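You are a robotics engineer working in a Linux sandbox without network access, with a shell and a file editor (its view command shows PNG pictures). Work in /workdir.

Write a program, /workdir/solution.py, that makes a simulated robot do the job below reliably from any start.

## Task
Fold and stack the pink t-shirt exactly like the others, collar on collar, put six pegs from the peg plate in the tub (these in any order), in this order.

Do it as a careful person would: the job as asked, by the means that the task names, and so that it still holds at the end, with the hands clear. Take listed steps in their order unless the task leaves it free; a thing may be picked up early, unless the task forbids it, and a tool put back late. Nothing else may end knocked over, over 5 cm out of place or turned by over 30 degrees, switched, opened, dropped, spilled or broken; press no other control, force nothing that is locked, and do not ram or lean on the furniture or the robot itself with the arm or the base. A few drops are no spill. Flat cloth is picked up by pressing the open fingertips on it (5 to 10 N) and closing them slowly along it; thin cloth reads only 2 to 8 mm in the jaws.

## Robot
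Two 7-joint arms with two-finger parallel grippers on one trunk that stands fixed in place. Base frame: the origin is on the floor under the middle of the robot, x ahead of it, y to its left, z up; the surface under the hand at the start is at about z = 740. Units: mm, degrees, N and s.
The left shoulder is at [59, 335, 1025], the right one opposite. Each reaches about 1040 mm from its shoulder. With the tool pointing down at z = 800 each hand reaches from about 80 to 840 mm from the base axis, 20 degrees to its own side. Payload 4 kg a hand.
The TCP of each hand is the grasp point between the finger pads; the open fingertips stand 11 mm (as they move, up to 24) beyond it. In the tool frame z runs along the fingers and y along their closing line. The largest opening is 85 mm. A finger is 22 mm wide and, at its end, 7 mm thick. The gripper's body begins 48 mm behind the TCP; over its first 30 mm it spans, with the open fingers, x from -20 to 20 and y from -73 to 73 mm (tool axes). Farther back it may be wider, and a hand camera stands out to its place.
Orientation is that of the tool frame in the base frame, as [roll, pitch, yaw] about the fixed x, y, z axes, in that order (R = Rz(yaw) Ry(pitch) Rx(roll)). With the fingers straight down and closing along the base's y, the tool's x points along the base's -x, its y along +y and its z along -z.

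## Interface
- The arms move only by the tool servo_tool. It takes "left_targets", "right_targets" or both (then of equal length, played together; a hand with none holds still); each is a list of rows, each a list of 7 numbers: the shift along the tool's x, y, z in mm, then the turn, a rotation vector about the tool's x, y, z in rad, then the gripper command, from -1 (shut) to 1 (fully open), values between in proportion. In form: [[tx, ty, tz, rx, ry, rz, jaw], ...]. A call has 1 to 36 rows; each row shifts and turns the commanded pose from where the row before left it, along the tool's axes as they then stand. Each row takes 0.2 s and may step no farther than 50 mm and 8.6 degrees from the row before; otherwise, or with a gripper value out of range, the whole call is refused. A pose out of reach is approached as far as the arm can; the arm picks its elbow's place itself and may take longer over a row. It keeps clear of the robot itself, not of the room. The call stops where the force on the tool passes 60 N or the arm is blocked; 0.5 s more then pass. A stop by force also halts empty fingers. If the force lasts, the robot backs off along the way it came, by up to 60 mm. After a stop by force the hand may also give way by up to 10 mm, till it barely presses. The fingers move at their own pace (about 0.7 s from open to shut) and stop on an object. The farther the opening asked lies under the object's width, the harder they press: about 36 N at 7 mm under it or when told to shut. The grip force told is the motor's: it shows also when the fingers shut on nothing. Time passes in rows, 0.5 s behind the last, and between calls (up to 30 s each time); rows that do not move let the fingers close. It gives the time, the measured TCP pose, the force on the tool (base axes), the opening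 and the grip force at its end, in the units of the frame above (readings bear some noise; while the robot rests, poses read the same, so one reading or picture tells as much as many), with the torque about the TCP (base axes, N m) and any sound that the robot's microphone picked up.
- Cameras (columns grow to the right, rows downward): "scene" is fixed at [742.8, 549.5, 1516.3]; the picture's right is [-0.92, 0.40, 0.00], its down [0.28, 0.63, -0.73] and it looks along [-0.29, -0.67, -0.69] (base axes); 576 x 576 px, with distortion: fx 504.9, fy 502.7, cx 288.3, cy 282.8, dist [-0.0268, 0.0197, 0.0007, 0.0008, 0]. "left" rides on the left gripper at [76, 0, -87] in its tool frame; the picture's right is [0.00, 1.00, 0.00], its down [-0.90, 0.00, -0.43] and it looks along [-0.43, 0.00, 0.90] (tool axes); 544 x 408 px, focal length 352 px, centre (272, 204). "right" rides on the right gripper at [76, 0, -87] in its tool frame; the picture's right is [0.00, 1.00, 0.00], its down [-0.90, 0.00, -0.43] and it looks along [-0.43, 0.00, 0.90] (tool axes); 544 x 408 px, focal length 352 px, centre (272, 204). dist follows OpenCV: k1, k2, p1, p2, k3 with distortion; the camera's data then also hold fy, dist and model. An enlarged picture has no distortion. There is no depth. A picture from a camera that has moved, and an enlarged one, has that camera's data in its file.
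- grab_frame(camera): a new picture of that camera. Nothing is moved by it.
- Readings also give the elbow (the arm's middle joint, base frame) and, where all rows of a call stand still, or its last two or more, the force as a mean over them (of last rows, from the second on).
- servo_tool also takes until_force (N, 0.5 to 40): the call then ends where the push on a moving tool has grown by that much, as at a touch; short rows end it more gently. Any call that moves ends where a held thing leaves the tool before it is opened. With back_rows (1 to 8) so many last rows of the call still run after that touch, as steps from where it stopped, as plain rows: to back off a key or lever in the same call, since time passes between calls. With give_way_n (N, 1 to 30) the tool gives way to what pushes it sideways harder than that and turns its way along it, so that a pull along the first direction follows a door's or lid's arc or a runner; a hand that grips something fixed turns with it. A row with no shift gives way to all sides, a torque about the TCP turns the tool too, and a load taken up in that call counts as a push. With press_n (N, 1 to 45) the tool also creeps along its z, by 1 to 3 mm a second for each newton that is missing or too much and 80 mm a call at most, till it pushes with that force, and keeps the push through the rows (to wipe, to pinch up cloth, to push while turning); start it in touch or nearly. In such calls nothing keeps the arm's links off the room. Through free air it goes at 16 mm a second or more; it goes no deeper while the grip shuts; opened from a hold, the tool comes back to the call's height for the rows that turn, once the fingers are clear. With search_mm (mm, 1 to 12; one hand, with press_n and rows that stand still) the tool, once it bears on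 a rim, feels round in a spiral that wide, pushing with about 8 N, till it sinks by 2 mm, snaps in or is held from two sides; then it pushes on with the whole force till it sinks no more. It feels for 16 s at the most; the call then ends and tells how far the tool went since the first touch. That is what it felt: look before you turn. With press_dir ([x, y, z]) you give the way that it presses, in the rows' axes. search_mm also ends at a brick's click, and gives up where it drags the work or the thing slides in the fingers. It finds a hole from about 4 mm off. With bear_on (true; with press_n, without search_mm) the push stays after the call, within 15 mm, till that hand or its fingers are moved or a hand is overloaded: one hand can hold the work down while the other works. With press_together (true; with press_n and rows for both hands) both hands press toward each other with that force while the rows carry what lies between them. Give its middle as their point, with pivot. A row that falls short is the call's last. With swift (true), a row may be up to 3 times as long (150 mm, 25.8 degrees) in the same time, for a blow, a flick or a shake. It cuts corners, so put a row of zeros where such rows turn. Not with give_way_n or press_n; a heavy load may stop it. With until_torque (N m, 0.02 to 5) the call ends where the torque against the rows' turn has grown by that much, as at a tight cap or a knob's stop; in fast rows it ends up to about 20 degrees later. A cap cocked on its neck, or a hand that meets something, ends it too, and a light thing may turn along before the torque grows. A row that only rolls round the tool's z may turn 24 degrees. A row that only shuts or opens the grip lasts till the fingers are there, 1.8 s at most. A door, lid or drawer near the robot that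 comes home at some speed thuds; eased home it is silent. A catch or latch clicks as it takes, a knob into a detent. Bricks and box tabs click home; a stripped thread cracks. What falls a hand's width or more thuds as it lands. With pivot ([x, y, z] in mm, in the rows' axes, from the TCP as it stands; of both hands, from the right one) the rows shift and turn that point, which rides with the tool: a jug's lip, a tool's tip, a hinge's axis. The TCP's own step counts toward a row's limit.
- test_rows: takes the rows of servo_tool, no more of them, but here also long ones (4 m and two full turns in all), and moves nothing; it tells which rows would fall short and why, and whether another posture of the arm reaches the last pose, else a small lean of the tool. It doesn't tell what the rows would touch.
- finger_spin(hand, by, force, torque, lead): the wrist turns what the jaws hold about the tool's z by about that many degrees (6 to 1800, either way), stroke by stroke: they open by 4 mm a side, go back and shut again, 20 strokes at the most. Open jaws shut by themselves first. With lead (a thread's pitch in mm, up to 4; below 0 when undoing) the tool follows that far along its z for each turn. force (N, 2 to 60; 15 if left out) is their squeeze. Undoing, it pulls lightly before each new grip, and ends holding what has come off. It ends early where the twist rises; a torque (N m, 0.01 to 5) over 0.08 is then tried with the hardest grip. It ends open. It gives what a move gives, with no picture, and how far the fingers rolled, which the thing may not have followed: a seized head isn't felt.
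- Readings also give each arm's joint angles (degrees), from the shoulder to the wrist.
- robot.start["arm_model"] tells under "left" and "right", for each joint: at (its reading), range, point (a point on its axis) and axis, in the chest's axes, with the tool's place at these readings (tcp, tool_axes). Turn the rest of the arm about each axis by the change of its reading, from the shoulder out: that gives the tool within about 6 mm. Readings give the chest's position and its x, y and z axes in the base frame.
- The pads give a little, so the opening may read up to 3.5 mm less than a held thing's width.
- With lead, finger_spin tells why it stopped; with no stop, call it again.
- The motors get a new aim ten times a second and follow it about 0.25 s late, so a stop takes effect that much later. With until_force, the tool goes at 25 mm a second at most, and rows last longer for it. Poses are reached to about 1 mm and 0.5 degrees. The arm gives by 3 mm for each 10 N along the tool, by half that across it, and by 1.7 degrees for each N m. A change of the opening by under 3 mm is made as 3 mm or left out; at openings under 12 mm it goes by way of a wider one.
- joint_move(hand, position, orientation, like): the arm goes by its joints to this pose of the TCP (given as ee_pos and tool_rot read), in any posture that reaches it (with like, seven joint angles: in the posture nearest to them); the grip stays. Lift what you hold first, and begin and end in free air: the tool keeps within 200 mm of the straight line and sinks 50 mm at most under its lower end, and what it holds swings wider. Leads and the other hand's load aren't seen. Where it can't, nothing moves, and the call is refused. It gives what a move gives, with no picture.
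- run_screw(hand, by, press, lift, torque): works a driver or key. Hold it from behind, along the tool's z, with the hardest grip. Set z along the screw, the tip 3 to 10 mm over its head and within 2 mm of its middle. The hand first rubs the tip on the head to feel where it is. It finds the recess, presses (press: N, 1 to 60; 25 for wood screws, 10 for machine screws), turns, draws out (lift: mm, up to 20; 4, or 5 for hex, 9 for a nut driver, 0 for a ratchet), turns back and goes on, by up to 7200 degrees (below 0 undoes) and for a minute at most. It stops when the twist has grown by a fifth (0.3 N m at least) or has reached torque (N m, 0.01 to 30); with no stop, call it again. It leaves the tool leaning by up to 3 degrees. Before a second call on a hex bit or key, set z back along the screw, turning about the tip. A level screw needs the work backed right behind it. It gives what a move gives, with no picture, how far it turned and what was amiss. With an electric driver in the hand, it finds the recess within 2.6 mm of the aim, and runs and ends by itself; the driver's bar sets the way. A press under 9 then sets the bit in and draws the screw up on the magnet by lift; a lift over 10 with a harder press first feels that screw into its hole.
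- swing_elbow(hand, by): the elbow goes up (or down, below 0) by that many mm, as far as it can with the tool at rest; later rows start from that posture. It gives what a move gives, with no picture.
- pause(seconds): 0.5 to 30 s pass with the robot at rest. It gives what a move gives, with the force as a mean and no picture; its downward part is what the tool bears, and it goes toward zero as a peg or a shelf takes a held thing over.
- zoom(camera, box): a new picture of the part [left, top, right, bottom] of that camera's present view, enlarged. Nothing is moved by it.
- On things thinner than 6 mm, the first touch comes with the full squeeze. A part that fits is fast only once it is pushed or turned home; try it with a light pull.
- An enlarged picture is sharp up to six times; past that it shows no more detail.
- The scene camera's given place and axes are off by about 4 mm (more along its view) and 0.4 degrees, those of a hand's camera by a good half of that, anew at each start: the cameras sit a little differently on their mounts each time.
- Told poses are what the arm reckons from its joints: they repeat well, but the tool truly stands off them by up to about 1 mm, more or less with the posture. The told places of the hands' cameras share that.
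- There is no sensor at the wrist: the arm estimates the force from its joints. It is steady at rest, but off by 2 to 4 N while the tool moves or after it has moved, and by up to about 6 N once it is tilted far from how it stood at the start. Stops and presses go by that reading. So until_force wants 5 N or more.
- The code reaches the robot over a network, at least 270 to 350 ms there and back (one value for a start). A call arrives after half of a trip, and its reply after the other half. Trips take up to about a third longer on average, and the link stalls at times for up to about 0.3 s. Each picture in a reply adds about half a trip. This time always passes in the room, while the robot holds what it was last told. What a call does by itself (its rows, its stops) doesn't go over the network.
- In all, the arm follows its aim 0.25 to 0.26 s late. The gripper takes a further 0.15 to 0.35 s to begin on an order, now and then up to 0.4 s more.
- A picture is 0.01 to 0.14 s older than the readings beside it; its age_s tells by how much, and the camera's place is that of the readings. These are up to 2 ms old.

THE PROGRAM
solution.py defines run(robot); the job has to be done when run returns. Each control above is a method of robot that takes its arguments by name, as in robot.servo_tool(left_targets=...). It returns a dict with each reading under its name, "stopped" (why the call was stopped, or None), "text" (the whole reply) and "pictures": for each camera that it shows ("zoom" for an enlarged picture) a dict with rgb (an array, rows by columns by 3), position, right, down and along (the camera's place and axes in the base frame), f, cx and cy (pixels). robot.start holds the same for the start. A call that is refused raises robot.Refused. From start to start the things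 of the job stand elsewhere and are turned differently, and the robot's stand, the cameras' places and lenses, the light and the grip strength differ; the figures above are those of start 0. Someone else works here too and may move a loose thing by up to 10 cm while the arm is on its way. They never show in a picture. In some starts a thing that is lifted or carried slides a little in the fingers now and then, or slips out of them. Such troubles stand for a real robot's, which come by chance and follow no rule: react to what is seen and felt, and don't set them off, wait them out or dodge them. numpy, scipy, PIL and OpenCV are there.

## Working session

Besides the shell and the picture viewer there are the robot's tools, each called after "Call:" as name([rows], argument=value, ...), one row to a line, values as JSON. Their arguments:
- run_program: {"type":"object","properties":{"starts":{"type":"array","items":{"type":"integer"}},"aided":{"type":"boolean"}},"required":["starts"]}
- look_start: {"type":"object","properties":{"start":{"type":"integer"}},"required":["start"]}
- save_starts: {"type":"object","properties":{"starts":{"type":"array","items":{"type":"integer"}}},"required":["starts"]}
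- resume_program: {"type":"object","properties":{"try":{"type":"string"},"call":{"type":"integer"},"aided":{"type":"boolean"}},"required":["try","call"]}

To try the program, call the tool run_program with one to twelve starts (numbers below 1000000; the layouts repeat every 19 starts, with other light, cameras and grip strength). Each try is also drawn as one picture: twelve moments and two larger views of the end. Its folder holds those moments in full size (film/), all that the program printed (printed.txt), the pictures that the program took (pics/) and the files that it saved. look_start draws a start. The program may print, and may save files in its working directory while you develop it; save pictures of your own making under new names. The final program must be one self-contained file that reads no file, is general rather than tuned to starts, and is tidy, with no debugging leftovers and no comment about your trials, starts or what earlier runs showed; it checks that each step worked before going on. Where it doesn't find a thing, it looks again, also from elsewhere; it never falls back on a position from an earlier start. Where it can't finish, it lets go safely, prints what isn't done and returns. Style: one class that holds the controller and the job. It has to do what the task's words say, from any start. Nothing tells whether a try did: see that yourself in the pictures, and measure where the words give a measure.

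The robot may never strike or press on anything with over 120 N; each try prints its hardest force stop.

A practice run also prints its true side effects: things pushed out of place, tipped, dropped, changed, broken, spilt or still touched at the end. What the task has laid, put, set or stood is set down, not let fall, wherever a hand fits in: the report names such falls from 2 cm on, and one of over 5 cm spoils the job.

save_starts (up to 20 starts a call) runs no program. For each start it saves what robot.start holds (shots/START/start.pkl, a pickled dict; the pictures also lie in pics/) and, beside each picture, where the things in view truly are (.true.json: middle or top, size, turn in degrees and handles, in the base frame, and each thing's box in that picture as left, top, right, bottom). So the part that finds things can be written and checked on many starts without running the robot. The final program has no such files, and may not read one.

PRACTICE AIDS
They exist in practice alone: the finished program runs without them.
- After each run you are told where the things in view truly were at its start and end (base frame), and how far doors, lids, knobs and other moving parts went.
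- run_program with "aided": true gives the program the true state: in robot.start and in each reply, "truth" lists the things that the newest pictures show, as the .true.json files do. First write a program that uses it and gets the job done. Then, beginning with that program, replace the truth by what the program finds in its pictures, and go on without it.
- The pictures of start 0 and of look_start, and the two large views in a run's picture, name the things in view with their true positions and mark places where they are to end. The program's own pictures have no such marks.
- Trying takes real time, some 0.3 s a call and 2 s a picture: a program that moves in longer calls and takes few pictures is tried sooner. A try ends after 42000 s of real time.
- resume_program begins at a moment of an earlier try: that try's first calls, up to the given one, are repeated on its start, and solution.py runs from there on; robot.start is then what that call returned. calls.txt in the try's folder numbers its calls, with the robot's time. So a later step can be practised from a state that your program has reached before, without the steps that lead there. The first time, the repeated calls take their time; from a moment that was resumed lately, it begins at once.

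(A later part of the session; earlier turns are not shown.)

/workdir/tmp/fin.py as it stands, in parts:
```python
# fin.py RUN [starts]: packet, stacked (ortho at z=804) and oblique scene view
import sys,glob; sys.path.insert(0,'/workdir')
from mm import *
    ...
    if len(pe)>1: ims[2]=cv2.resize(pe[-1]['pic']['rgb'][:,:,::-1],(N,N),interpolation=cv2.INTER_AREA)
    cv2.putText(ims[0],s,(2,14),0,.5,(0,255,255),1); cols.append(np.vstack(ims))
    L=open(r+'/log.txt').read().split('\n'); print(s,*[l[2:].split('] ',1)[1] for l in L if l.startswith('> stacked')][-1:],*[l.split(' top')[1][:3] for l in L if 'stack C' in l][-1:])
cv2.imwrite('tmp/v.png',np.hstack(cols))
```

View /workdir/tmp/v.png

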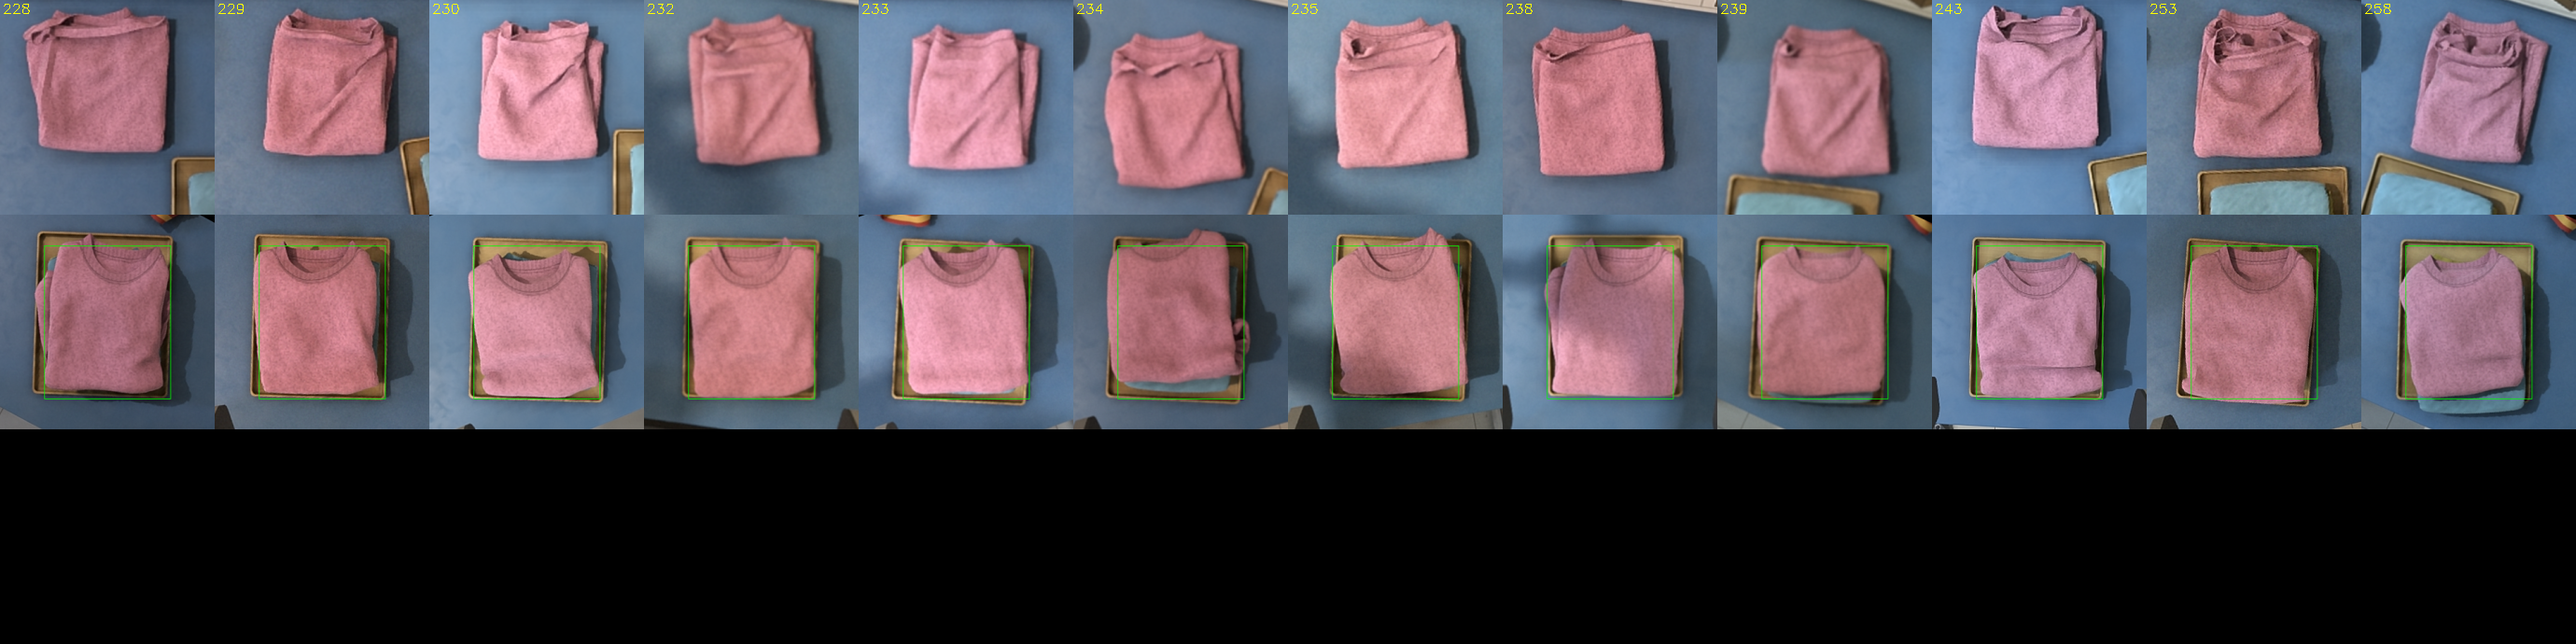

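```bash
cd /workdir; python3 - <<'E'
s=open('tmp/fin.py').read()
s=s.replace("N=230","N=int(os.environ.get('N',300))").replace("import sys,glob;","import sys,glob,os;")
s=s.replace("cols.append(np.vstack(ims))","cv2.putText(ims[1],s,(2,14),0,.5,(0,255,255),1); cols.append(np.vstack([ims[int(k)] for k in os.environ.get('ROWS','1')]))")
s=s.replace("cv2.imwrite('tmp/v.png',np.hstack(cols))","P=int(os.environ.get('PER',6))\nwhile len(cols)%P and len(cols)>P: cols.append(cols[0]*0)\ncv2.imwrite('tmp/v.png',np.vstack([np.hstack(cols[i:i+P]) for i in range(0,len(cols),P)]))")
open('tmp/fin.py','w').write(s)
E
N=400 PER=4 python3 tmp/fin.py 020 >/dev/null; grep -n -B14 -A12 "RELEASE" runs/020_start234/log.txt | cut -c1-260 | head -90; ls runs/020_start234 | tail -12; ls runs/020_start234/pics | tail -3
```

```text
163-130 3371 t344.7 se stack.transfer.pinch_nea.pinch |l 572 -391 846 F 0 0 2 o46.4 J 39 -36 20 23 |r 613 -543 846 F -1 -2 1 o46.4 J -23 -4 4 -56 
164-131 3402 t348.0 se stack.transfer.pinch_nea.pinch |l 572 -390 784 F -1 0 2 o46.4 J 39 -36 20 25 |r 613 -543 784 F 1 -2 3 o46.4 J -24 -5 5 -57 
165-132 3720 t356.6 se stack.transfer.pinch_nea.pinch |l 576 -390 773 F 3 2 10 o7.6 J 39 -36 20 26 |r 617 -544 771 F 2 2 14 o7.6 J -24 -5 5 -56 
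166-> transfer [[63 96] [-80 93]] turn -24
167-133 3932 t362.1 se stack.transfer       |l 332 -575 1042 F 0 0 2 o6.8 J 58 -43 21 31 |r 313 -739 1057 F 0 0 0 o7.2 J -56 4 -2 -39 
168-134 4089 t366.7 se stack.transfer       |l 504 -600 860 F 0 -1 0 o6.4 J 64 1 26 7 |r 520 -771 864 F -1 0 0 o7.2 J -41 4 0 -55  left hand ou:row 11 (row 11: joint 4 at its end (1 is at the shoulder); short by 28.0 mm and 1.0 degrees)
169-135 4151 t368.3 se stack.transfer       |l 506 -600 858 F 0 -3 0 o6.4 J 64 1 28 6 |r 529 -774 853 F 1 2 0 o7.2 J -42 4 -1 -55  left hand ou:row 1 (row 1: joint 4 at its end (1 is at the shoulder); short by 26.0 mm and 1.0 degrees)
170-136 4195 t369.8 se stack.transfer       |l 506 -599 857 F 1 -3 -1 o6.4 J 64 1 28 5 |r 533 -773 848 F 1 3 1 o7.2 J -42 3 -1 -56  left hand ou:row 1 (row 1: joint 4 at its end (1 is at the shoulder); short by 25.0 mm and 1.0 degrees)
171-137 4240 t371.4 se stack.transfer       |l 507 -598 856 F 1 -4 -1 o6.4 J 64 1 29 5 |r 536 -773 845 F 0 3 2 o7.2 J -42 3 -2 -56  left hand ou:row 1 (row 1: joint 4 at its end (1 is at the shoulder); short by 24.0 mm and 1.0 degrees)
172-138 4286 t372.9 se stack.transfer       |l 508 -598 855 F 0 -2 0 o6.4 J 64 0 31 4 |r 536 -774 845 F 1 4 2 o7.2 J -42 3 -2 -55  left hand ou:row 1 (row 1: joint 4 at its end (1 is at the shoulder); short by 24.0 mm and 1.0 degrees)
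173-139 4321 t374.1 se stack.transfer       |l 508 -598 854 F 0 -2 0 o6.4 J 64 0 32 3 |r 537 -774 843 F 0 4 1 o7.2 J -42 3 -2 -56  left hand ou:row 1 (row 1: joint 4 at its end (1 is at the shoulder); short by 24.0 mm and 1.0 degrees)
174-140 4355 t375.3 se stack.transfer       |l 509 -597 853 F 0 -2 1 o6.4 J 64 -1 33 3 |r 538 -774 843 F 0 4 1 o7.2 J -42 3 -2 -56  left hand ou:row 1 (row 1: joint 4 at its end (1 is at the shoulder); short by 24.0 mm and 1.0 degrees)
175-141 4390 t376.6 se stack.transfer       |l 510 -597 853 F 0 -2 1 o6.4 J 64 -1 33 2 |r 538 -774 844 F 0 5 0 o7.2 J -42 3 -2 -56  left hand ou:row 1 (row 1: joint 4 at its end (1 is at the shoulder); short by 23.0 mm and 1.0 degrees)
176-142 4423 t377.7 se stack.transfer       |l 510 -596 852 F 0 -2 0 o6.4 J 64 -1 34 2 |r 538 -774 842 F 0 5 0 o7.2 J -42 3 -2 -56  left hand ou:row 1 (row 1: joint 4 at its end (1 is at the shoulder); short by 23.0 mm and 1.0 degrees)
177:RELEASE , in move
178-    return self.move({hand: path[done + (not stopped):] for hand, path in paths.items()}, step, resumes - 1, **options)
179-           ~~~~~~~~~^^^^^^^^^^^^^^^^^^^^^^^^^^^^^^^^^^^^^^^^^^^^^^^^^^^^^^^^^^^^^^^^^^^^^^^^^^^^^^^^^^^^^^^^^^^^^^^^^^^
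180-  File "/workdir/job.py", line 431, in move
181-    return self.move({hand: path[done + (not stopped):] for hand, path in paths.items()}, step, resumes - 1, **options)
182-           ~~~~~~~~~^^^^^^^^^^^^^^^^^^^^^^^^^^^^^^^^^^^^^^^^^^^^^^^^^^^^^^^^^^^^^^^^^^^^^^^^^^^^^^^^^^^^^^^^^^^^^^^^^^^
183-  [Previous line repeated 5 more times]
184-  File "/workdir/job.py", line 430, in move
185-    raise Mishap("a place was out of reach")
186-job.Mishap: a place was out of reach
187-
188-143 4492 t380.0 se stack.release        |l 509 -595 840 F 2 -2 0 o6.4 J 64 -1 33 2 |r 539 -774 824 F 1 4 4 o7.2 J -42 3 -2 -55 stopped in row 2 (right hand): the force on the tool changed by as much as was asked; the commanded  left hand ou:row 1 (row 1: j
189-144 4580 t383.9 se stack.release.let_go |l 511 -595 904 F 1 0 2 o30.4 J 65 12 14 8 |r 537 -776 879 F 3 1 2 o30.4 J -40 4 0 -56 
--
218-169 PIC p23_stack 
219-> tray moved [-1.35 -3 -0.36]
220-> tray [515 -735 -16] [591 -812 -16] grip right [-78 -90 36 12] 74
221-170 5114 t445.6 se stack.move_tray.slide_tra.alone |l 431 260 1151 F 0 0 0 o84.8 J 10 -4 5 -15 |r 441 -733 1114 F 0 0 -1 o85.2 J -67 -14 -15 57 
222-171 5120 t450.2 se stack.move_tray.slide_tra.alone |l 431 260 1151 F 0 0 -1 o84.8 J 10 -4 5 -15 |r 666 -684 931 F 1 0 2 o26.4 J -1 34 10 -92 
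223-172 5125 t451.9 se stack.move_tray.slide_tra |r 667 -684 791 F -1 1 1 o26.4 J 0 35 8 -98 
224-173 5145 t453.5 se stack.move_tray.slide_tra |r 666 -684 773 F -1 2 5 o26.4 J 0 34 9 -100 
225-174 5173 t455.1 se stack.move_tray.slide_tra |r 665 -683 771 F 1 1 5 o5.2 J 0 34 9 -100 
226-175 5212 t457.1 se stack.move_tray.slide_tra |r 739 -758 771 F -3 4 4 o5.2 J -14 31 6 -93 
227-176 5242 t459.2 se stack.move_tray.slide_tra |r 743 -759 880 F 0 -1 -1 o20.0 J -13 30 6 -88 
228-177 5246 t461.0 se stack.move_tray.see_stack.alone |l 431 260 1151 F 0 0 -1 o84.8 J 10 -4 5 -15 |r 744 -759 918 F -1 0 3 o20.0 J -13 30 6 -87 
229-178 5260 t466.4 se stack.move_tray.see_stack.alone |l 431 262 1151 F 0 0 -1 o84.8 J 10 -4 5 -14 |r 517 -812 1114 F -2 -2 -1 o85.2 J -62 -17 -8 50 
230-179 PIC p24_stack 
231-> tray moved [2 4 -2]
232:RELEASE , in move
233-    return self.move({hand: path[done + (not stopped):] for hand, path in paths.items()}, step, resumes - 1, **options)
234-           ~~~~~~~~~^^^^^^^^^^^^^^^^^^^^^^^^^^^^^^^^^^^^^^^^^^^^^^^^^^^^^^^^^^^^^^^^^^^^^^^^^^^^^^^^^^^^^^^^^^^^^^^^^^^
235-  File "/workdir/job.py", line 431, in move
236-    return self.move({hand: path[done + (not stopped):] for hand, path in paths.items()}, step, resumes - 1, **options)
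237-           ~~~~~~~~~^^^^^^^^^^^^^^^^^^^^^^^^^^^^^^^^^^^^^^^^^^^^^^^^^^^^^^^^^^^^^^^^^^^^^^^^^^^^^^^^^^^^^^^^^^^^^^^^^^^
238-  [Previous line repeated 5 more times]
239-  File "/workdir/job.py", line 430, in move
240-    raise Mishap("a place was out of reach")
241-job.Mishap: a place was out of reach
242-
243-180 5265 t469.4 se release.let_go       |l 430 261 1210 F -1 0 -1 o30.4 J 10 -4 4 -14 |r 517 -813 1172 F 1 0 0 o29.6 J -59 -15 -6 48 
244-181 5268 t470.7 se do_pegs.see_tub.alone |l 430 261 1211 F -1 0 -1 o30.4 J 10 -4 4 -14 |r 517 -812 1173 F 0 0 1 o29.6 J -59 -15 -6 48 
p32_do_pegs.pkl
p33_do_pegs.pkl
p34_do_pegs.pkl
p35_do_pegs.pkl
p36_do_pegs.pkl
p37_do_pegs.pkl
p38_do_pegs.pkl
p39_do_pegs.pkl
p40_dev.pkl
pics
printed.txt
solution.py
300_right.png
301_zoom.json
301_zoom.png
```

View /workdir/tmp/v.png

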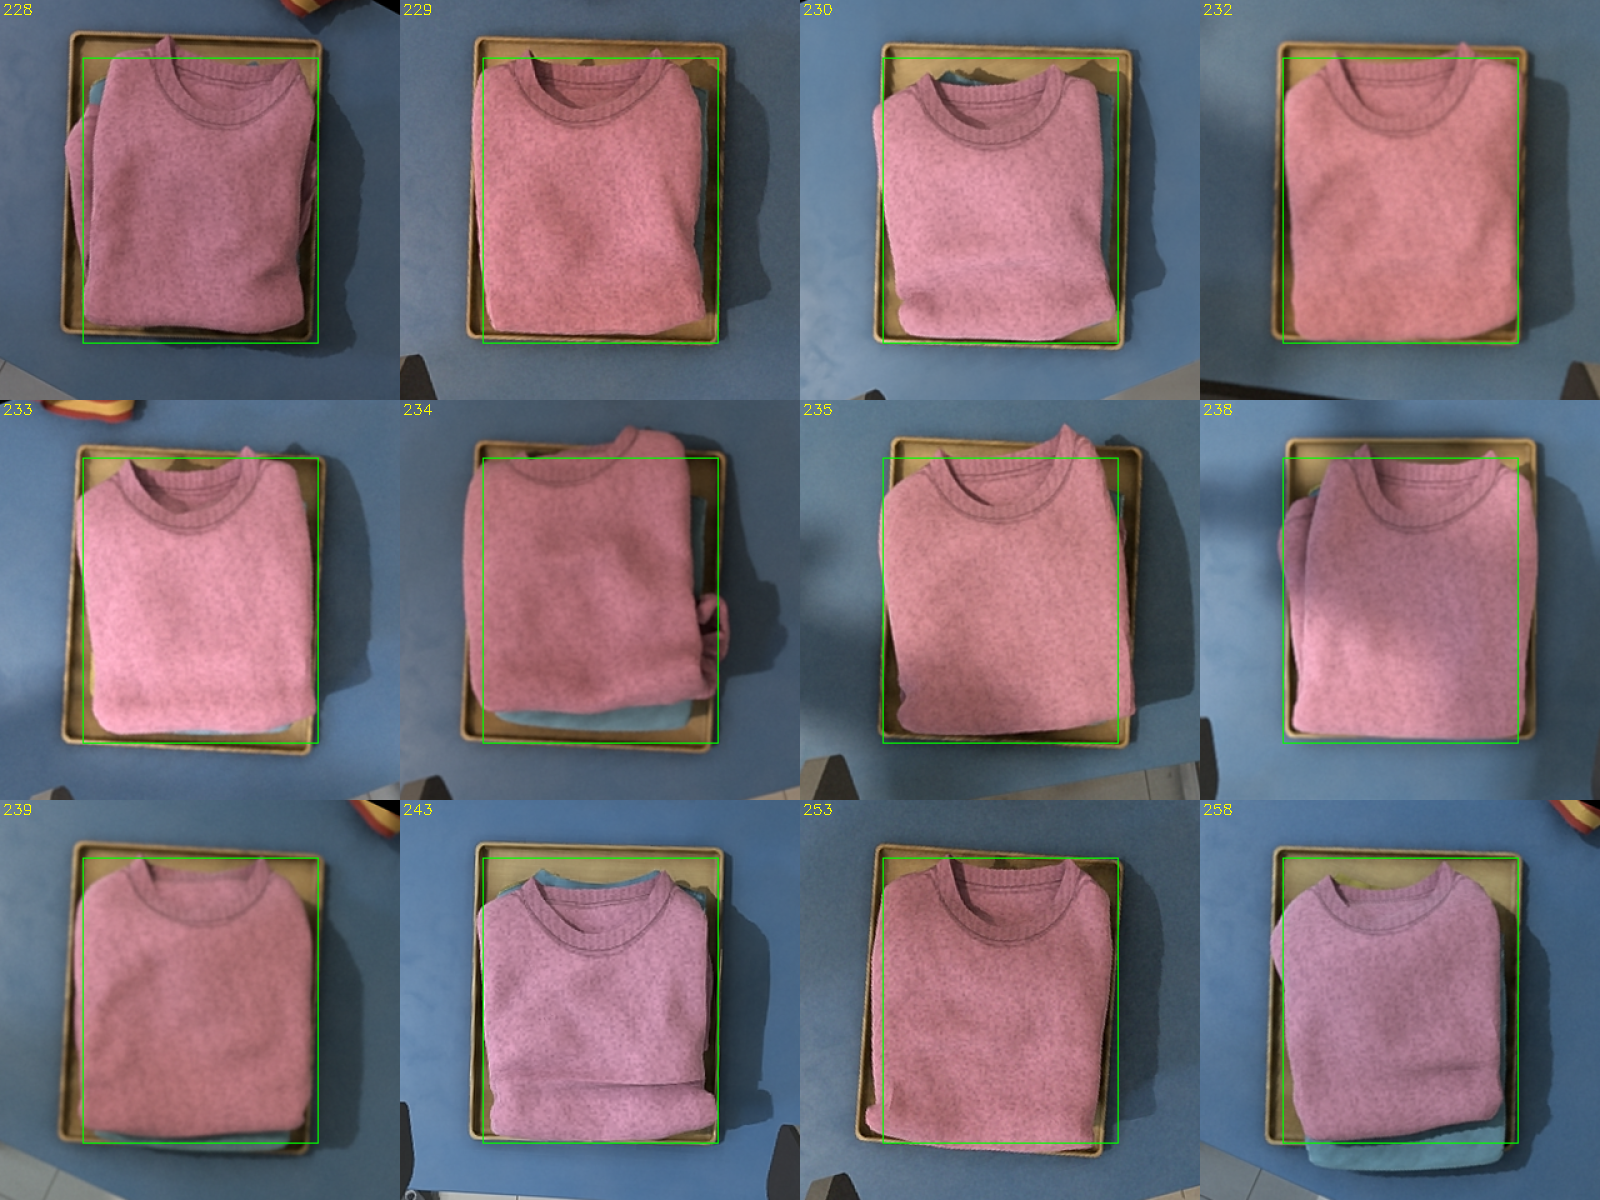

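```bash
cd /workdir; for s in 234 253 239 258 230; do echo == $s; grep -E "^> (tray|transfer|laid|packet|stacked|half|fit)|RELEASE|out of|hand ou" runs/020_start$s/log.txt | cut -c1-170 | awk '!(/hand ou/ && n++>1)'; done
```

```text
== 234
> fit [-36 14 4] 9 11 2
> half left 46 406 77 0
> half right -61 413 70 0
> packet [683 -441 195] [208 235] in frame [-106 2] [103 237]
> tray plans [425 449 472]
> tray [591 -812 -16] [516 -732 -16] grip right [-78 -90 36 12] 74
> tray [522 -745 -11] [516 -732 -190] grip right [-78 90 -12 4] 96
> tray [512 -736 -190] [480 -684 -190] grip right [-78 90 0 -12] 4
> packet [684 -441 195] [208 235] in frame [-106 2] [102 237]
> transfer [[63 96] [-80 93]] turn -24
134 4089 t366.7 se stack.transfer       |l 504 -600 860 F 0 -1 0 o6.4 J 64 1 26 7 |r 520 -771 864 F -1 0 0 o7.2 J -41 4 0 -55  left hand ou:row 11 (row 11: joint 4 at its
135 4151 t368.3 se stack.transfer       |l 506 -600 858 F 0 -3 0 o6.4 J 64 1 28 6 |r 529 -774 853 F 1 2 0 o7.2 J -42 4 -1 -55  left hand ou:row 1 (row 1: joint 4 at its e
RELEASE , in move
    raise Mishap("a place was out of reach")
job.Mishap: a place was out of reach
143 4492 t380.0 se stack.release        |l 509 -595 840 F 2 -2 0 o6.4 J 64 -1 33 2 |r 539 -774 824 F 1 4 4 o7.2 J -42 3 -2 -55 stopped in row 2 (right hand): the force on
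> tray moved [0.24 -0.62 -0.17]
> tray [477 -686 -190] [516 -732 -190] grip right [-78 90 0 -12] 4
> tray moved [-4 0.11 -0.70]
> tray [512 -732 -191] [516 -732 -16] grip right [-78 90 -12 4] 62
> tray moved [-1.35 -3 -0.36]
> tray [515 -735 -16] [591 -812 -16] grip right [-78 -90 36 12] 74
> tray moved [2 4 -2]
RELEASE , in move
    raise Mishap("a place was out of reach")
job.Mishap: a place was out of reach
== 253
> fit [-9 -26 -1.07] 13 14 7
> fit [-5 -5 -0.37] 6 6 6
> half left 55 417 66 14
> half right -59 414 69 0
> packet [724 -466 188] [194 221] in frame [-99 -5] [95 216]
> tray plans [255 255 291]
> tray [590 -812 -16] [492 -684 -16] grip right [-78 -90 36 12] 74
> tray [497 -697 -11] [492 -684 -170] grip right [-78 90 0 4] 43
> tray [493 -686 -170] [468 -528 -170] grip right [-78 90 0 -12] 3
> packet [725 -467 187] [194 222] in frame [-100 -6] [95 217]
> transfer [[67 94] [-73 93]] turn 4
> laid {l[-69 -5 -60] r[-79 -26 -7]}
> tray moved [0.33 -0.24 -0.02]
> tray [468 -528 -170] [492 -684 -170] grip right [-78 90 0 -12] 3
> tray moved [0.03 -0.36 -0.34]
> tray [492 -684 -170] [492 -684 -16] grip right [-78 90 -12 -4] 38
> tray moved [2 -2 -1.14]
> tray [494 -686 -17] [590 -812 -16] grip right [-78 -90 36 12] 74
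> tray moved [-0.30 8 -3]
> stacked [584 -805 -18] [[2 3] [0.31 4]] fill 0.90
== 239
> fit [-67 -5 2] 19 24 3
> fit [-16 -10 -2] 10 8 6
> half left 48 422 64 0
> half right -59 421 64 0
> packet [606 -546 193] [195 224] in frame [-102 9] [93 234]
> tray plans [309 349 351]
> tray [469 -895 23] [408 -816 23] grip right [-78 -90 0 -12] 3
> tray [409 -816 23] [408 -816 -170] grip right [-78 90 -12 4] 141
> tray [405 -816 -169] [348 -564 -170] grip right [-78 90 12 -12] 8
> packet [606 -547 193] [195 225] in frame [-102 8] [93 234]
> transfer [[68 95] [-73 89]] turn -2
> laid {l[-79 -24 -64] r[-79 -34 -7]}
> tray moved [0.02 0.94 0.14]
> tray [346 -566 -171] [408 -816 -170] grip right [-78 90 12 -12] 8
> tray moved [-4 2 1.33]
> tray [404 -814 -169] [408 -816 23] grip right [-78 90 -12 4] 141
> tray moved [-1.25 0.48 -1.29]
> tray [407 -816 22] [469 -895 23] grip right [-78 -90 0 -12] 3
> tray moved [-1.22 2 -1.18]
> stacked [464 -899 24] [[6 -5] [-2 0.48]] fill 0.90
== 258
> fit [-4 -23 -4] 9 7 5
> half left 51 401 82 0
> half right -55 409 74 0
> packet [628 -539 183] [176 221] in frame [-101 0.58] [90 217]
> tray plans [74 84 111]
> tray [467 -898 23] [360 -720 23] grip right [-78 -90 0 -12] 3
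> tray [360 -720 23] [360 -720 -180] grip right [-78 90 0 -4] 89
> tray [360 -720 -180] [360 -528 -180] grip right [-78 90 0 -4] 19
> packet [627 -540 184] [176 220] in frame [-101 1.04] [90 217]
> transfer [[53 92] [-62 83]] turn -3
> laid {l[-79 -17 -58] r[-89 -35 -0.48]}
> tray moved [-2 -2 -0.03]
> tray [359 -532 -180] [360 -720 -180] grip right [-78 90 0 -4] 19
> tray moved [0.81 2 -0.18]
> tray [361 -718 -180] [360 -720 23] grip right [-78 90 0 -4] 89
> tray moved [0.40 2 -0.49]
> tray [360 -718 23] [467 -898 23] grip right [-78 -90 0 -12] 3
> tray moved [-1.48 0.52 -0.45]
> stacked [462 -901 24] [[7 -4] [-11 -4]] fill 0.87
== 230
> fit [-6 -0.24 -0.89] 4 4 5
> half left 44 419 64 0
> half right -58 421 64 0
> packet [577 -331 178] [184 213] in frame [-102 10] [85 221]
> tray plans [30 40 43]
> tray [437 -648 337] [432 -648 -180] grip right [-78 -90 0 -12] 731
RELEASE , in move
    raise Mishap("a place was out of reach")
job.Mishap: a place was out of reach
> tray [433 -650 -335] [432 -648 -180] grip right [78 270 0 -12] 13
> tray [431 -654 -180] [384 -552 -180] grip right [-78 90 0 -12] 3
> packet [577 -331 178] [183 213] in frame [-102 10] [85 221]
> transfer [[59 90] [-65 84]] turn 3
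> laid {l[-89 -7 -53] r[-89 -35 -0.58]}
> tray moved [-0.55 -0.46 0.16]
> tray [382 -552 -180] [432 -648 -180] grip right [-78 90 0 -12] 3
> tray moved [-0.70 4 0.70]
> tray [431 -644 -179] [432 -648 337] grip right [-78 -90 0 -12] 732
> tray moved [1.33 -4 -0.64]
> stacked [427 -652 337] [[10 0.28] [-5 -10]] fill 0.89
```

```bash
cd /workdir; cat mm.py; grep -n -B8 -A3 "^RELEASE" runs/020_start230/log.txt | cut -c1-260 | head -30
```

```text
# mm.py RUN patterns res [starts]  -> tmp/v.png ; ortho in plan frame (pile frame for pictures aimed at the pile); scene zooms raw
import sys,glob,os,re,fnmatch
from vis import *
import job
def fortho(p,frame,u0,u1,v0,v1,res,z):
    g=np.stack(np.meshgrid(np.arange(u1,u0,-res),np.arange(v0,v1,res)),-1)
    X=np.dstack([job.place(frame,g),np.full(g.shape[:2],z)])
    uv=np.nan_to_num(project(p,X),nan=-99).astype(np.float32)-0.5
    return cv2.remap(p['rgb'],uv[...,0],uv[...,1],cv2.INTER_CUBIC)[:,:,::-1].copy()
def tile(f,res,B=(-270,270,-50,490)):
    d=pickle.load(open(f,'rb')); p=d['pic']; H=int(np.ceil((B[3]-B[2])/res))
    if p['rgb'].shape[:2]!=(408,544) or p['f']>420:
        return cv2.resize(p['rgb'][:,:,::-1],(H,H),interpolation=cv2.INTER_AREA)
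    c=np.array(p['position'])+np.array(p['along'])*(760-p['position'][2])/p['along'][2]
    if d['pile'] is not None and np.hypot(*(c[:2]-d['pile'][:2]))<170:
        fr=d['pile']+[0,0,180]; r=340/H; im=fortho(p,fr,-170,170,-170,170-1e-6,r,797)
        cv2.rectangle(im,(int((170-94.5)/r),int((170-114.5)/r)),(int((170+94.5)/r),int((170+114.5)/r)),(0,255,0),1); return im
    return fortho(p,d['plan'],*B,res,746)
if __name__=='__main__':
    run,pat,res=sys.argv[1],sys.argv[2].split(','),float(sys.argv[3]); rows=[]
    only=[int(a) for a in sys.argv[4:]]; per=int(os.environ.get('PER',1)); B=eval(os.environ.get('B','(-270,270,-50,490)'))
    for r in sorted(glob.glob(f'runs/{run}_start*'),key=lambda r:int(r.split('start')[1])):
        s=int(r.split('start')[1]); ims=[]
        if only and s not in only: continue
        for q in pat:
            q,_,ix=q.partition(':'); fs=sorted(glob.glob(f'{r}/p*{q}*.pkl'))
            if ix: fs=fs[int(ix):][:1] if abs(int(ix))<=len(fs) else []
            for f in fs:
                im=tile(f,res,B); cv2.putText(im,f'{s} '+os.path.basename(f)[1:-4][:12],(2,12),0,.4,(0,255,255),1); ims.append(im)
        if ims: H=min(i.shape[0] for i in ims); rows.append(np.hstack([i[:H] for i in ims]))
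    W=max(r.shape[1] for r in rows); H=max(r.shape[0] for r in rows); rows=[np.pad(r,((0,H-r.shape[0]),(0,W-r.shape[1]),(0,0))) for r in rows]
    while len(rows)%per: rows.append(0*rows[0])
    cv2.imwrite('tmp/v.png',np.vstack([np.hstack(rows[i:i+per]) for i in range(0,len(rows),per)]))
143-114 3464 t347.9 se stack.move_tray.slide_tra |r 526 -520 769 F -2 0 4 o4.8 J 17 112 93 -175  right hand o:row 1 (row 1: joint 7 at its end (1 is at the shoulder); short by 16.0 mm and 5.0 degrees)
144-115 3468 t348.9 se stack.move_tray.slide_tra |r 526 -520 769 F -2 0 4 o4.8 J 17 112 93 -175  right hand o:row 1 (row 1: joint 7 at its end (1 is at the shoulder); short by 13.0 mm and 4.0 degrees)
145-116 3474 t350.0 se stack.move_tray.slide_tra |r 526 -520 769 F -3 0 4 o4.8 J 17 112 93 -175  right hand o:row 1 (row 1: joint 7 at its end (1 is at the shoulder); short by 13.0 mm and 5.0 degrees)
146-117 3478 t351.0 se stack.move_tray.slide_tra |r 526 -520 769 F -3 0 4 o4.8 J 17 112 93 -175  right hand o:row 1 (row 1: joint 7 at its end (1 is at the shoulder); short by 13.0 mm and 5.0 degrees)
147-118 3483 t352.0 se stack.move_tray.slide_tra |r 526 -520 769 F -3 0 4 o4.8 J 17 112 93 -175  right hand o:row 1 (row 1: joint 7 at its end (1 is at the shoulder); short by 13.0 mm and 5.0 degrees)
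148-119 3488 t353.0 se stack.move_tray.slide_tra |r 526 -520 769 F -3 0 4 o4.8 J 17 112 93 -175  right hand o:row 1 (row 1: joint 7 at its end (1 is at the shoulder); short by 13.0 mm and 5.0 degrees)
149-120 3493 t353.9 se stack.move_tray.slide_tra |r 526 -520 769 F -2 1 4 o4.8 J 17 112 93 -175  right hand o:row 1 (row 1: joint 7 at its end (1 is at the shoulder); short by 13.0 mm and 5.0 degrees)
150-121 3498 t355.1 se stack.move_tray.slide_tra |r 526 -520 769 F -3 1 4 o4.8 J 17 112 93 -175  right hand o:row 1 (row 1: joint 7 at its end (1 is at the shoulder); short by 13.0 mm and 5.0 degrees)
151:RELEASE , in move
152-    return self.move({hand: path[done + (not stopped):] for hand, path in paths.items()}, step, resumes - 1, **options)
153-           ~~~~~~~~~^^^^^^^^^^^^^^^^^^^^^^^^^^^^^^^^^^^^^^^^^^^^^^^^^^^^^^^^^^^^^^^^^^^^^^^^^^^^^^^^^^^^^^^^^^^^^^^^^^^
154-  File "/workdir/job.py", line 431, in move
```

```bash
cd /workdir; PER=1 B='(-270,270,-40,500)' python3 mm.py 020 'flatten,see_shirt,fold_hem_corner,fold_sleeve,stack:1' 2.6 234 239 253 258; ls runs/020_start234/*.pkl | head -30 | xargs -n1 basename | tr '\n' ' '
```

```text
p00_survey.pkl p01_survey.pkl p02_survey.pkl p03_survey.pkl p04_survey.pkl p05_survey.pkl p06_survey.pkl p07_draw_out_heap.pkl p08_see_shirt.pkl p09_see_shirt.pkl p10_see_shirt.pkl p11_fold_hem_corner.pkl p12_fold_sleeve.pkl p13_fold_hem_corner.pkl p14_fold_sleeve.pkl p15_stack.pkl p16_stack.pkl p17_stack.pkl p18_stack.pkl p19_stack.pkl p20_stack.pkl p21_stack.pkl p22_stack.pkl p23_stack.pkl p24_stack.pkl p25_do_pegs.pkl p26_do_pegs.pkl p27_do_pegs.pkl p28_do_pegs.pkl p29_do_pegs.pkl 
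```

View /workdir/tmp/v.png

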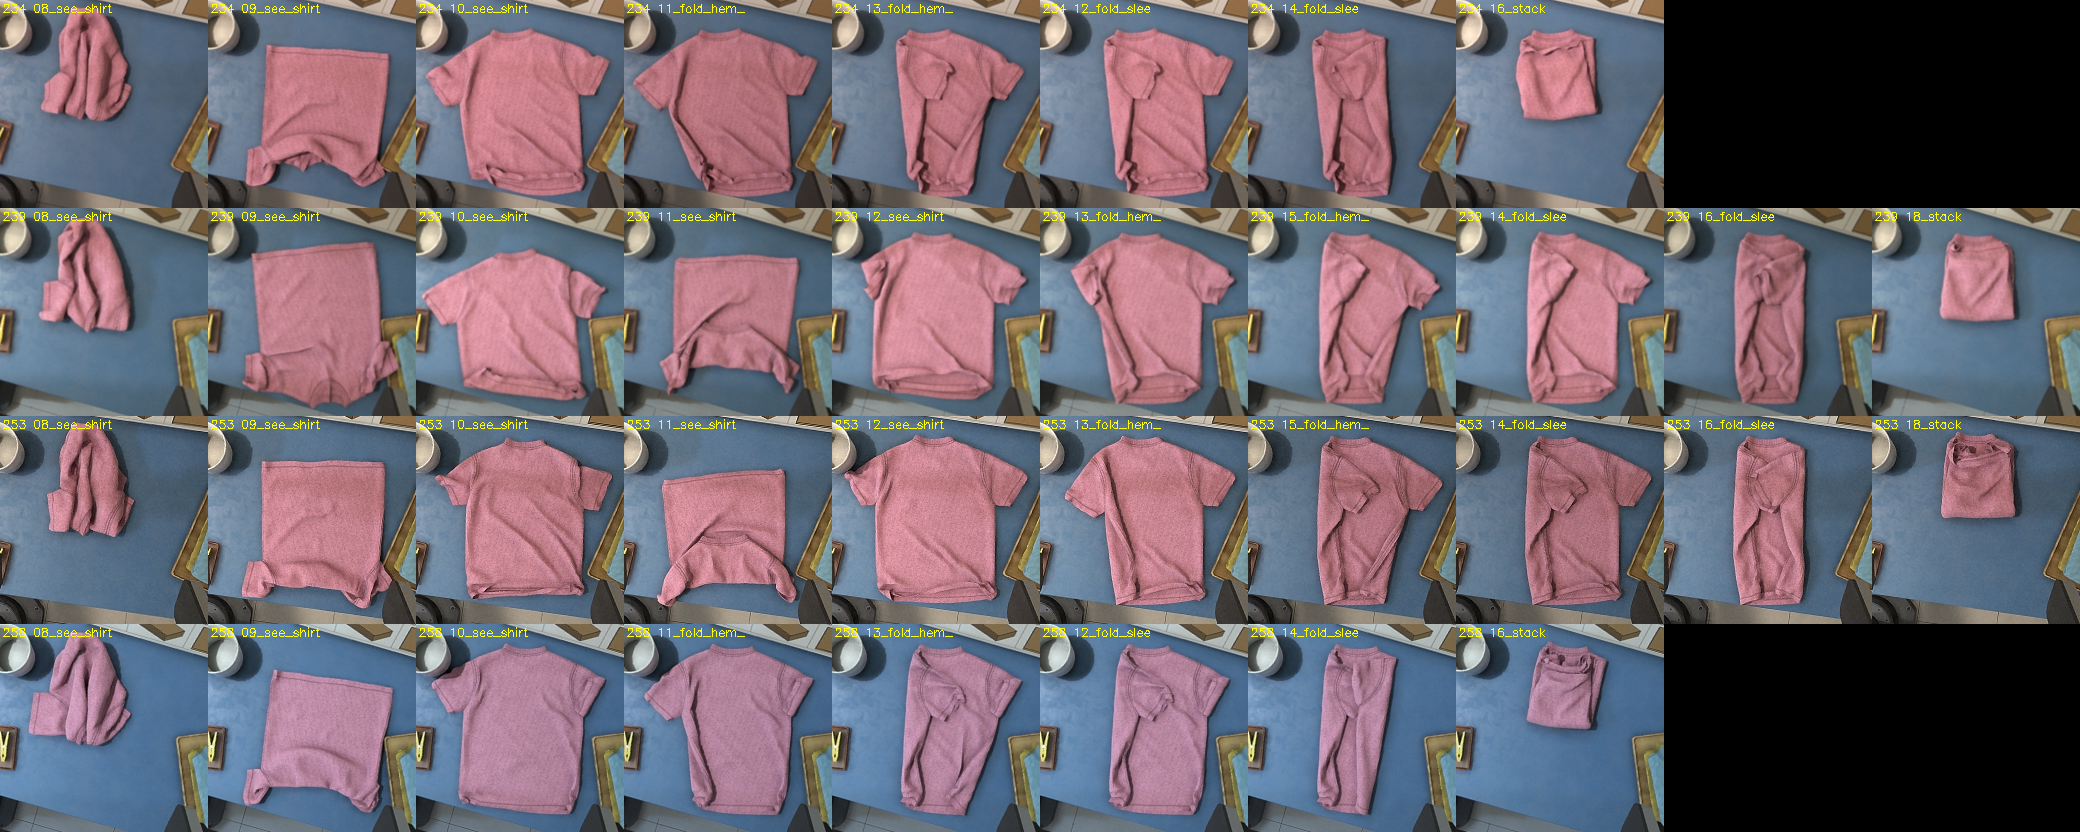

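```bash
cd /workdir; PER=1 B='(-260,260,-40,480)' python3 mm.py 020 'see_shirt:-2,see_shirt:-1,fold_hem_corner:0,fold_sleeve:0,fold_hem_corner:-1,fold_sleeve:-1,stack:1' 2.0 228 229 230 232 233 235 238 243; for s in 228 229 230 232 233 235 238 243; do echo == $s; grep -E "^> (transfer|packet|half|fit|edges|sleeve|hem)" runs/020_start$s/log.txt | cut -c3-100 | uniq | tr '\n' ';'; echo; done
```

```text
== 228
fit [8 8 -0.73] 5 4 4;hem tip [140 428] -31 held 123 399;edges [154 225 195 130 84];sleeve tip [225 126] held 182 133 line 88;edges [100 96 91 98 128];hem tip [-158 429] 50 held -132 407;edges [173 229 190 109 86];sleeve tip [-229 129] held -198 135 line 85;edges [82 86 86 88 82];half left 82 409 74 0;half right -67 419 64 0;packet [649 -299 180] [220 217] in frame [-104 2] [116 219];packet [648 -300 180] [220 218] in frame [-105 2] [116 220];transfer [[55 88] [-76 93]] turn 1.26;
== 229
fit [2 -12 -2] 7 3 5;hem tip [150 436] -38 held 130 409;edges [179 241 196 121 89];sleeve tip [241 134] held 210 131 line 88;edges [90 89 87 87 86];hem tip [-153 426] 52 held -125 406;edges [181 189 155 120 95];sleeve tip [-194 94] held -163 99 line 89;edges [91 91 88 86 76];half left 48 419 64 0;half right -49 420 64 0;packet [584 -352 173] [190 219] in frame [-103 1.07] [95 221];packet [583 -352 173] [191 219] in frame [-104 2] [94 222];transfer [[58 93] [-66 81]] turn 17;
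== 230
fit [-6 -0.24 -0.89] 4 4 5;hem tip [145 424] -54 held 118 404;edges [181 243 196 117 87];sleeve tip [243 126] held 211 126 line 88;edges [86 81 80 75 67];hem tip [-152 424] 60 held -120 411;edges [182 246 202 134 107];sleeve tip [-246 120] held -196 133 line 92;edges [101 95 90 85 75];half left 44 419 64 0;half right -58 421 64 0;packet [577 -331 178] [184 213] in frame [-102 10] [85 221];packet [577 -331 178] [183 213] in frame [-102 10] [85 221];transfer [[59 90] [-65 84]] turn 3;
== 232
fit [-4 -0.75 -1.07] 4 4 2;hem tip [142 433] -35 held 119 408;edges [173 241 199 116 80];sleeve tip [241 129] held 210 135 line 88;edges [94 92 87 81 75];hem tip [-157 424] 62 held -124 411;edges [181 243 201 118 93];sleeve tip [-243 123] held -212 129 line 88;edges [97 96 93 93 89];half left 49 417 66 0;half right -54 416 67 0;packet [523 -73 192] [190 223] in frame [-108 2] [93 229];packet [523 -73 192] [190 223] in frame [-108 1.36] [93 229];transfer [[60 91] [-67 89]] turn 9;
== 233
fit [-10 -4 -0.70] 5 3 2;hem tip [152 428] -46 held 127 404;edges [173 232 193 113 91];sleeve tip [232 134] held 201 131 line 88;edges [89 89 85 82 78];hem tip [-145 430] 37 held -125 403;edges [167 218 169 132 104];sleeve tip [-223 100] held -192 106 line 90;edges [102 98 90 82 66];half left 49 418 65 0;half right -61 417 66 0;packet [611 -39 177] [193 214] in frame [-109 13] [88 229];packet [612 -39 177] [193 214] in frame [-108 14] [87 228];transfer [[60 90] [-63 84]] turn 16;
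== 235
fit [-0.80 2 -0.14] 4 5 3;hem tip [144 420] -58 held 114 404;edges [168 232 200 103 81];sleeve tip [232 150] held 201 156 line 88;edges [80 83 82 78 77];hem tip [-160 431] 55 held -131 412;edges [180 241 198 127 108];sleeve tip [-241 129] held -209 130 line 92;edges [103 102 101 102 105];half left 51 423 64 0;half right -72 417 66 0;packet [558 -62 186] [199 221] in frame [-111 8] [89 231];packet [558 -61 187] [199 221] in frame [-111 8] [89 231];transfer [[66 93] [-75 88]] turn 16;
== 238
fit [-16 19 2] 6 6 6;hem tip [141 421] -31 held 107 398;edges [172 241 201 133 99];sleeve tip [242 113] held 211 116 line 88;edges [98 93 88 85 86];hem tip [-152 428] 65 held -124 409;edges [174 220 197 118 91];sleeve tip [-220 138] held -189 144 line 87;edges [87 86 84 82 77];half left 57 396 87 0;half right -49 419 64 0;packet [512 146 191] [196 225] in frame [-98 10] [100 235];packet [512 146 191] [194 226] in frame [-97 10] [100 236];transfer [[61 94] [-68 95]] turn -11;
== 243
fit [6 4 -0.57] 5 6 10;hem tip [150 421] -60 held 120 404;edges [162 223 196 103 84];sleeve tip [226 151] held 195 157 line 88;edges [81 84 84 83 81];hem tip [-152 433] 41 held -130 407;edges [157 232 199 126 90];sleeve tip [-232 132] held -201 137 line 91;edges [99 93 91 96 99];half left 54 419 64 0;half right -66 417 66 0;packet [702 -202 177] [190 216] in frame [-101 -0.14] [94 213];packet [703 -202 177] [191 216] in frame [-100 -1.04] [93 213];transfer [[62 91] [-67 87]] turn 14;
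```

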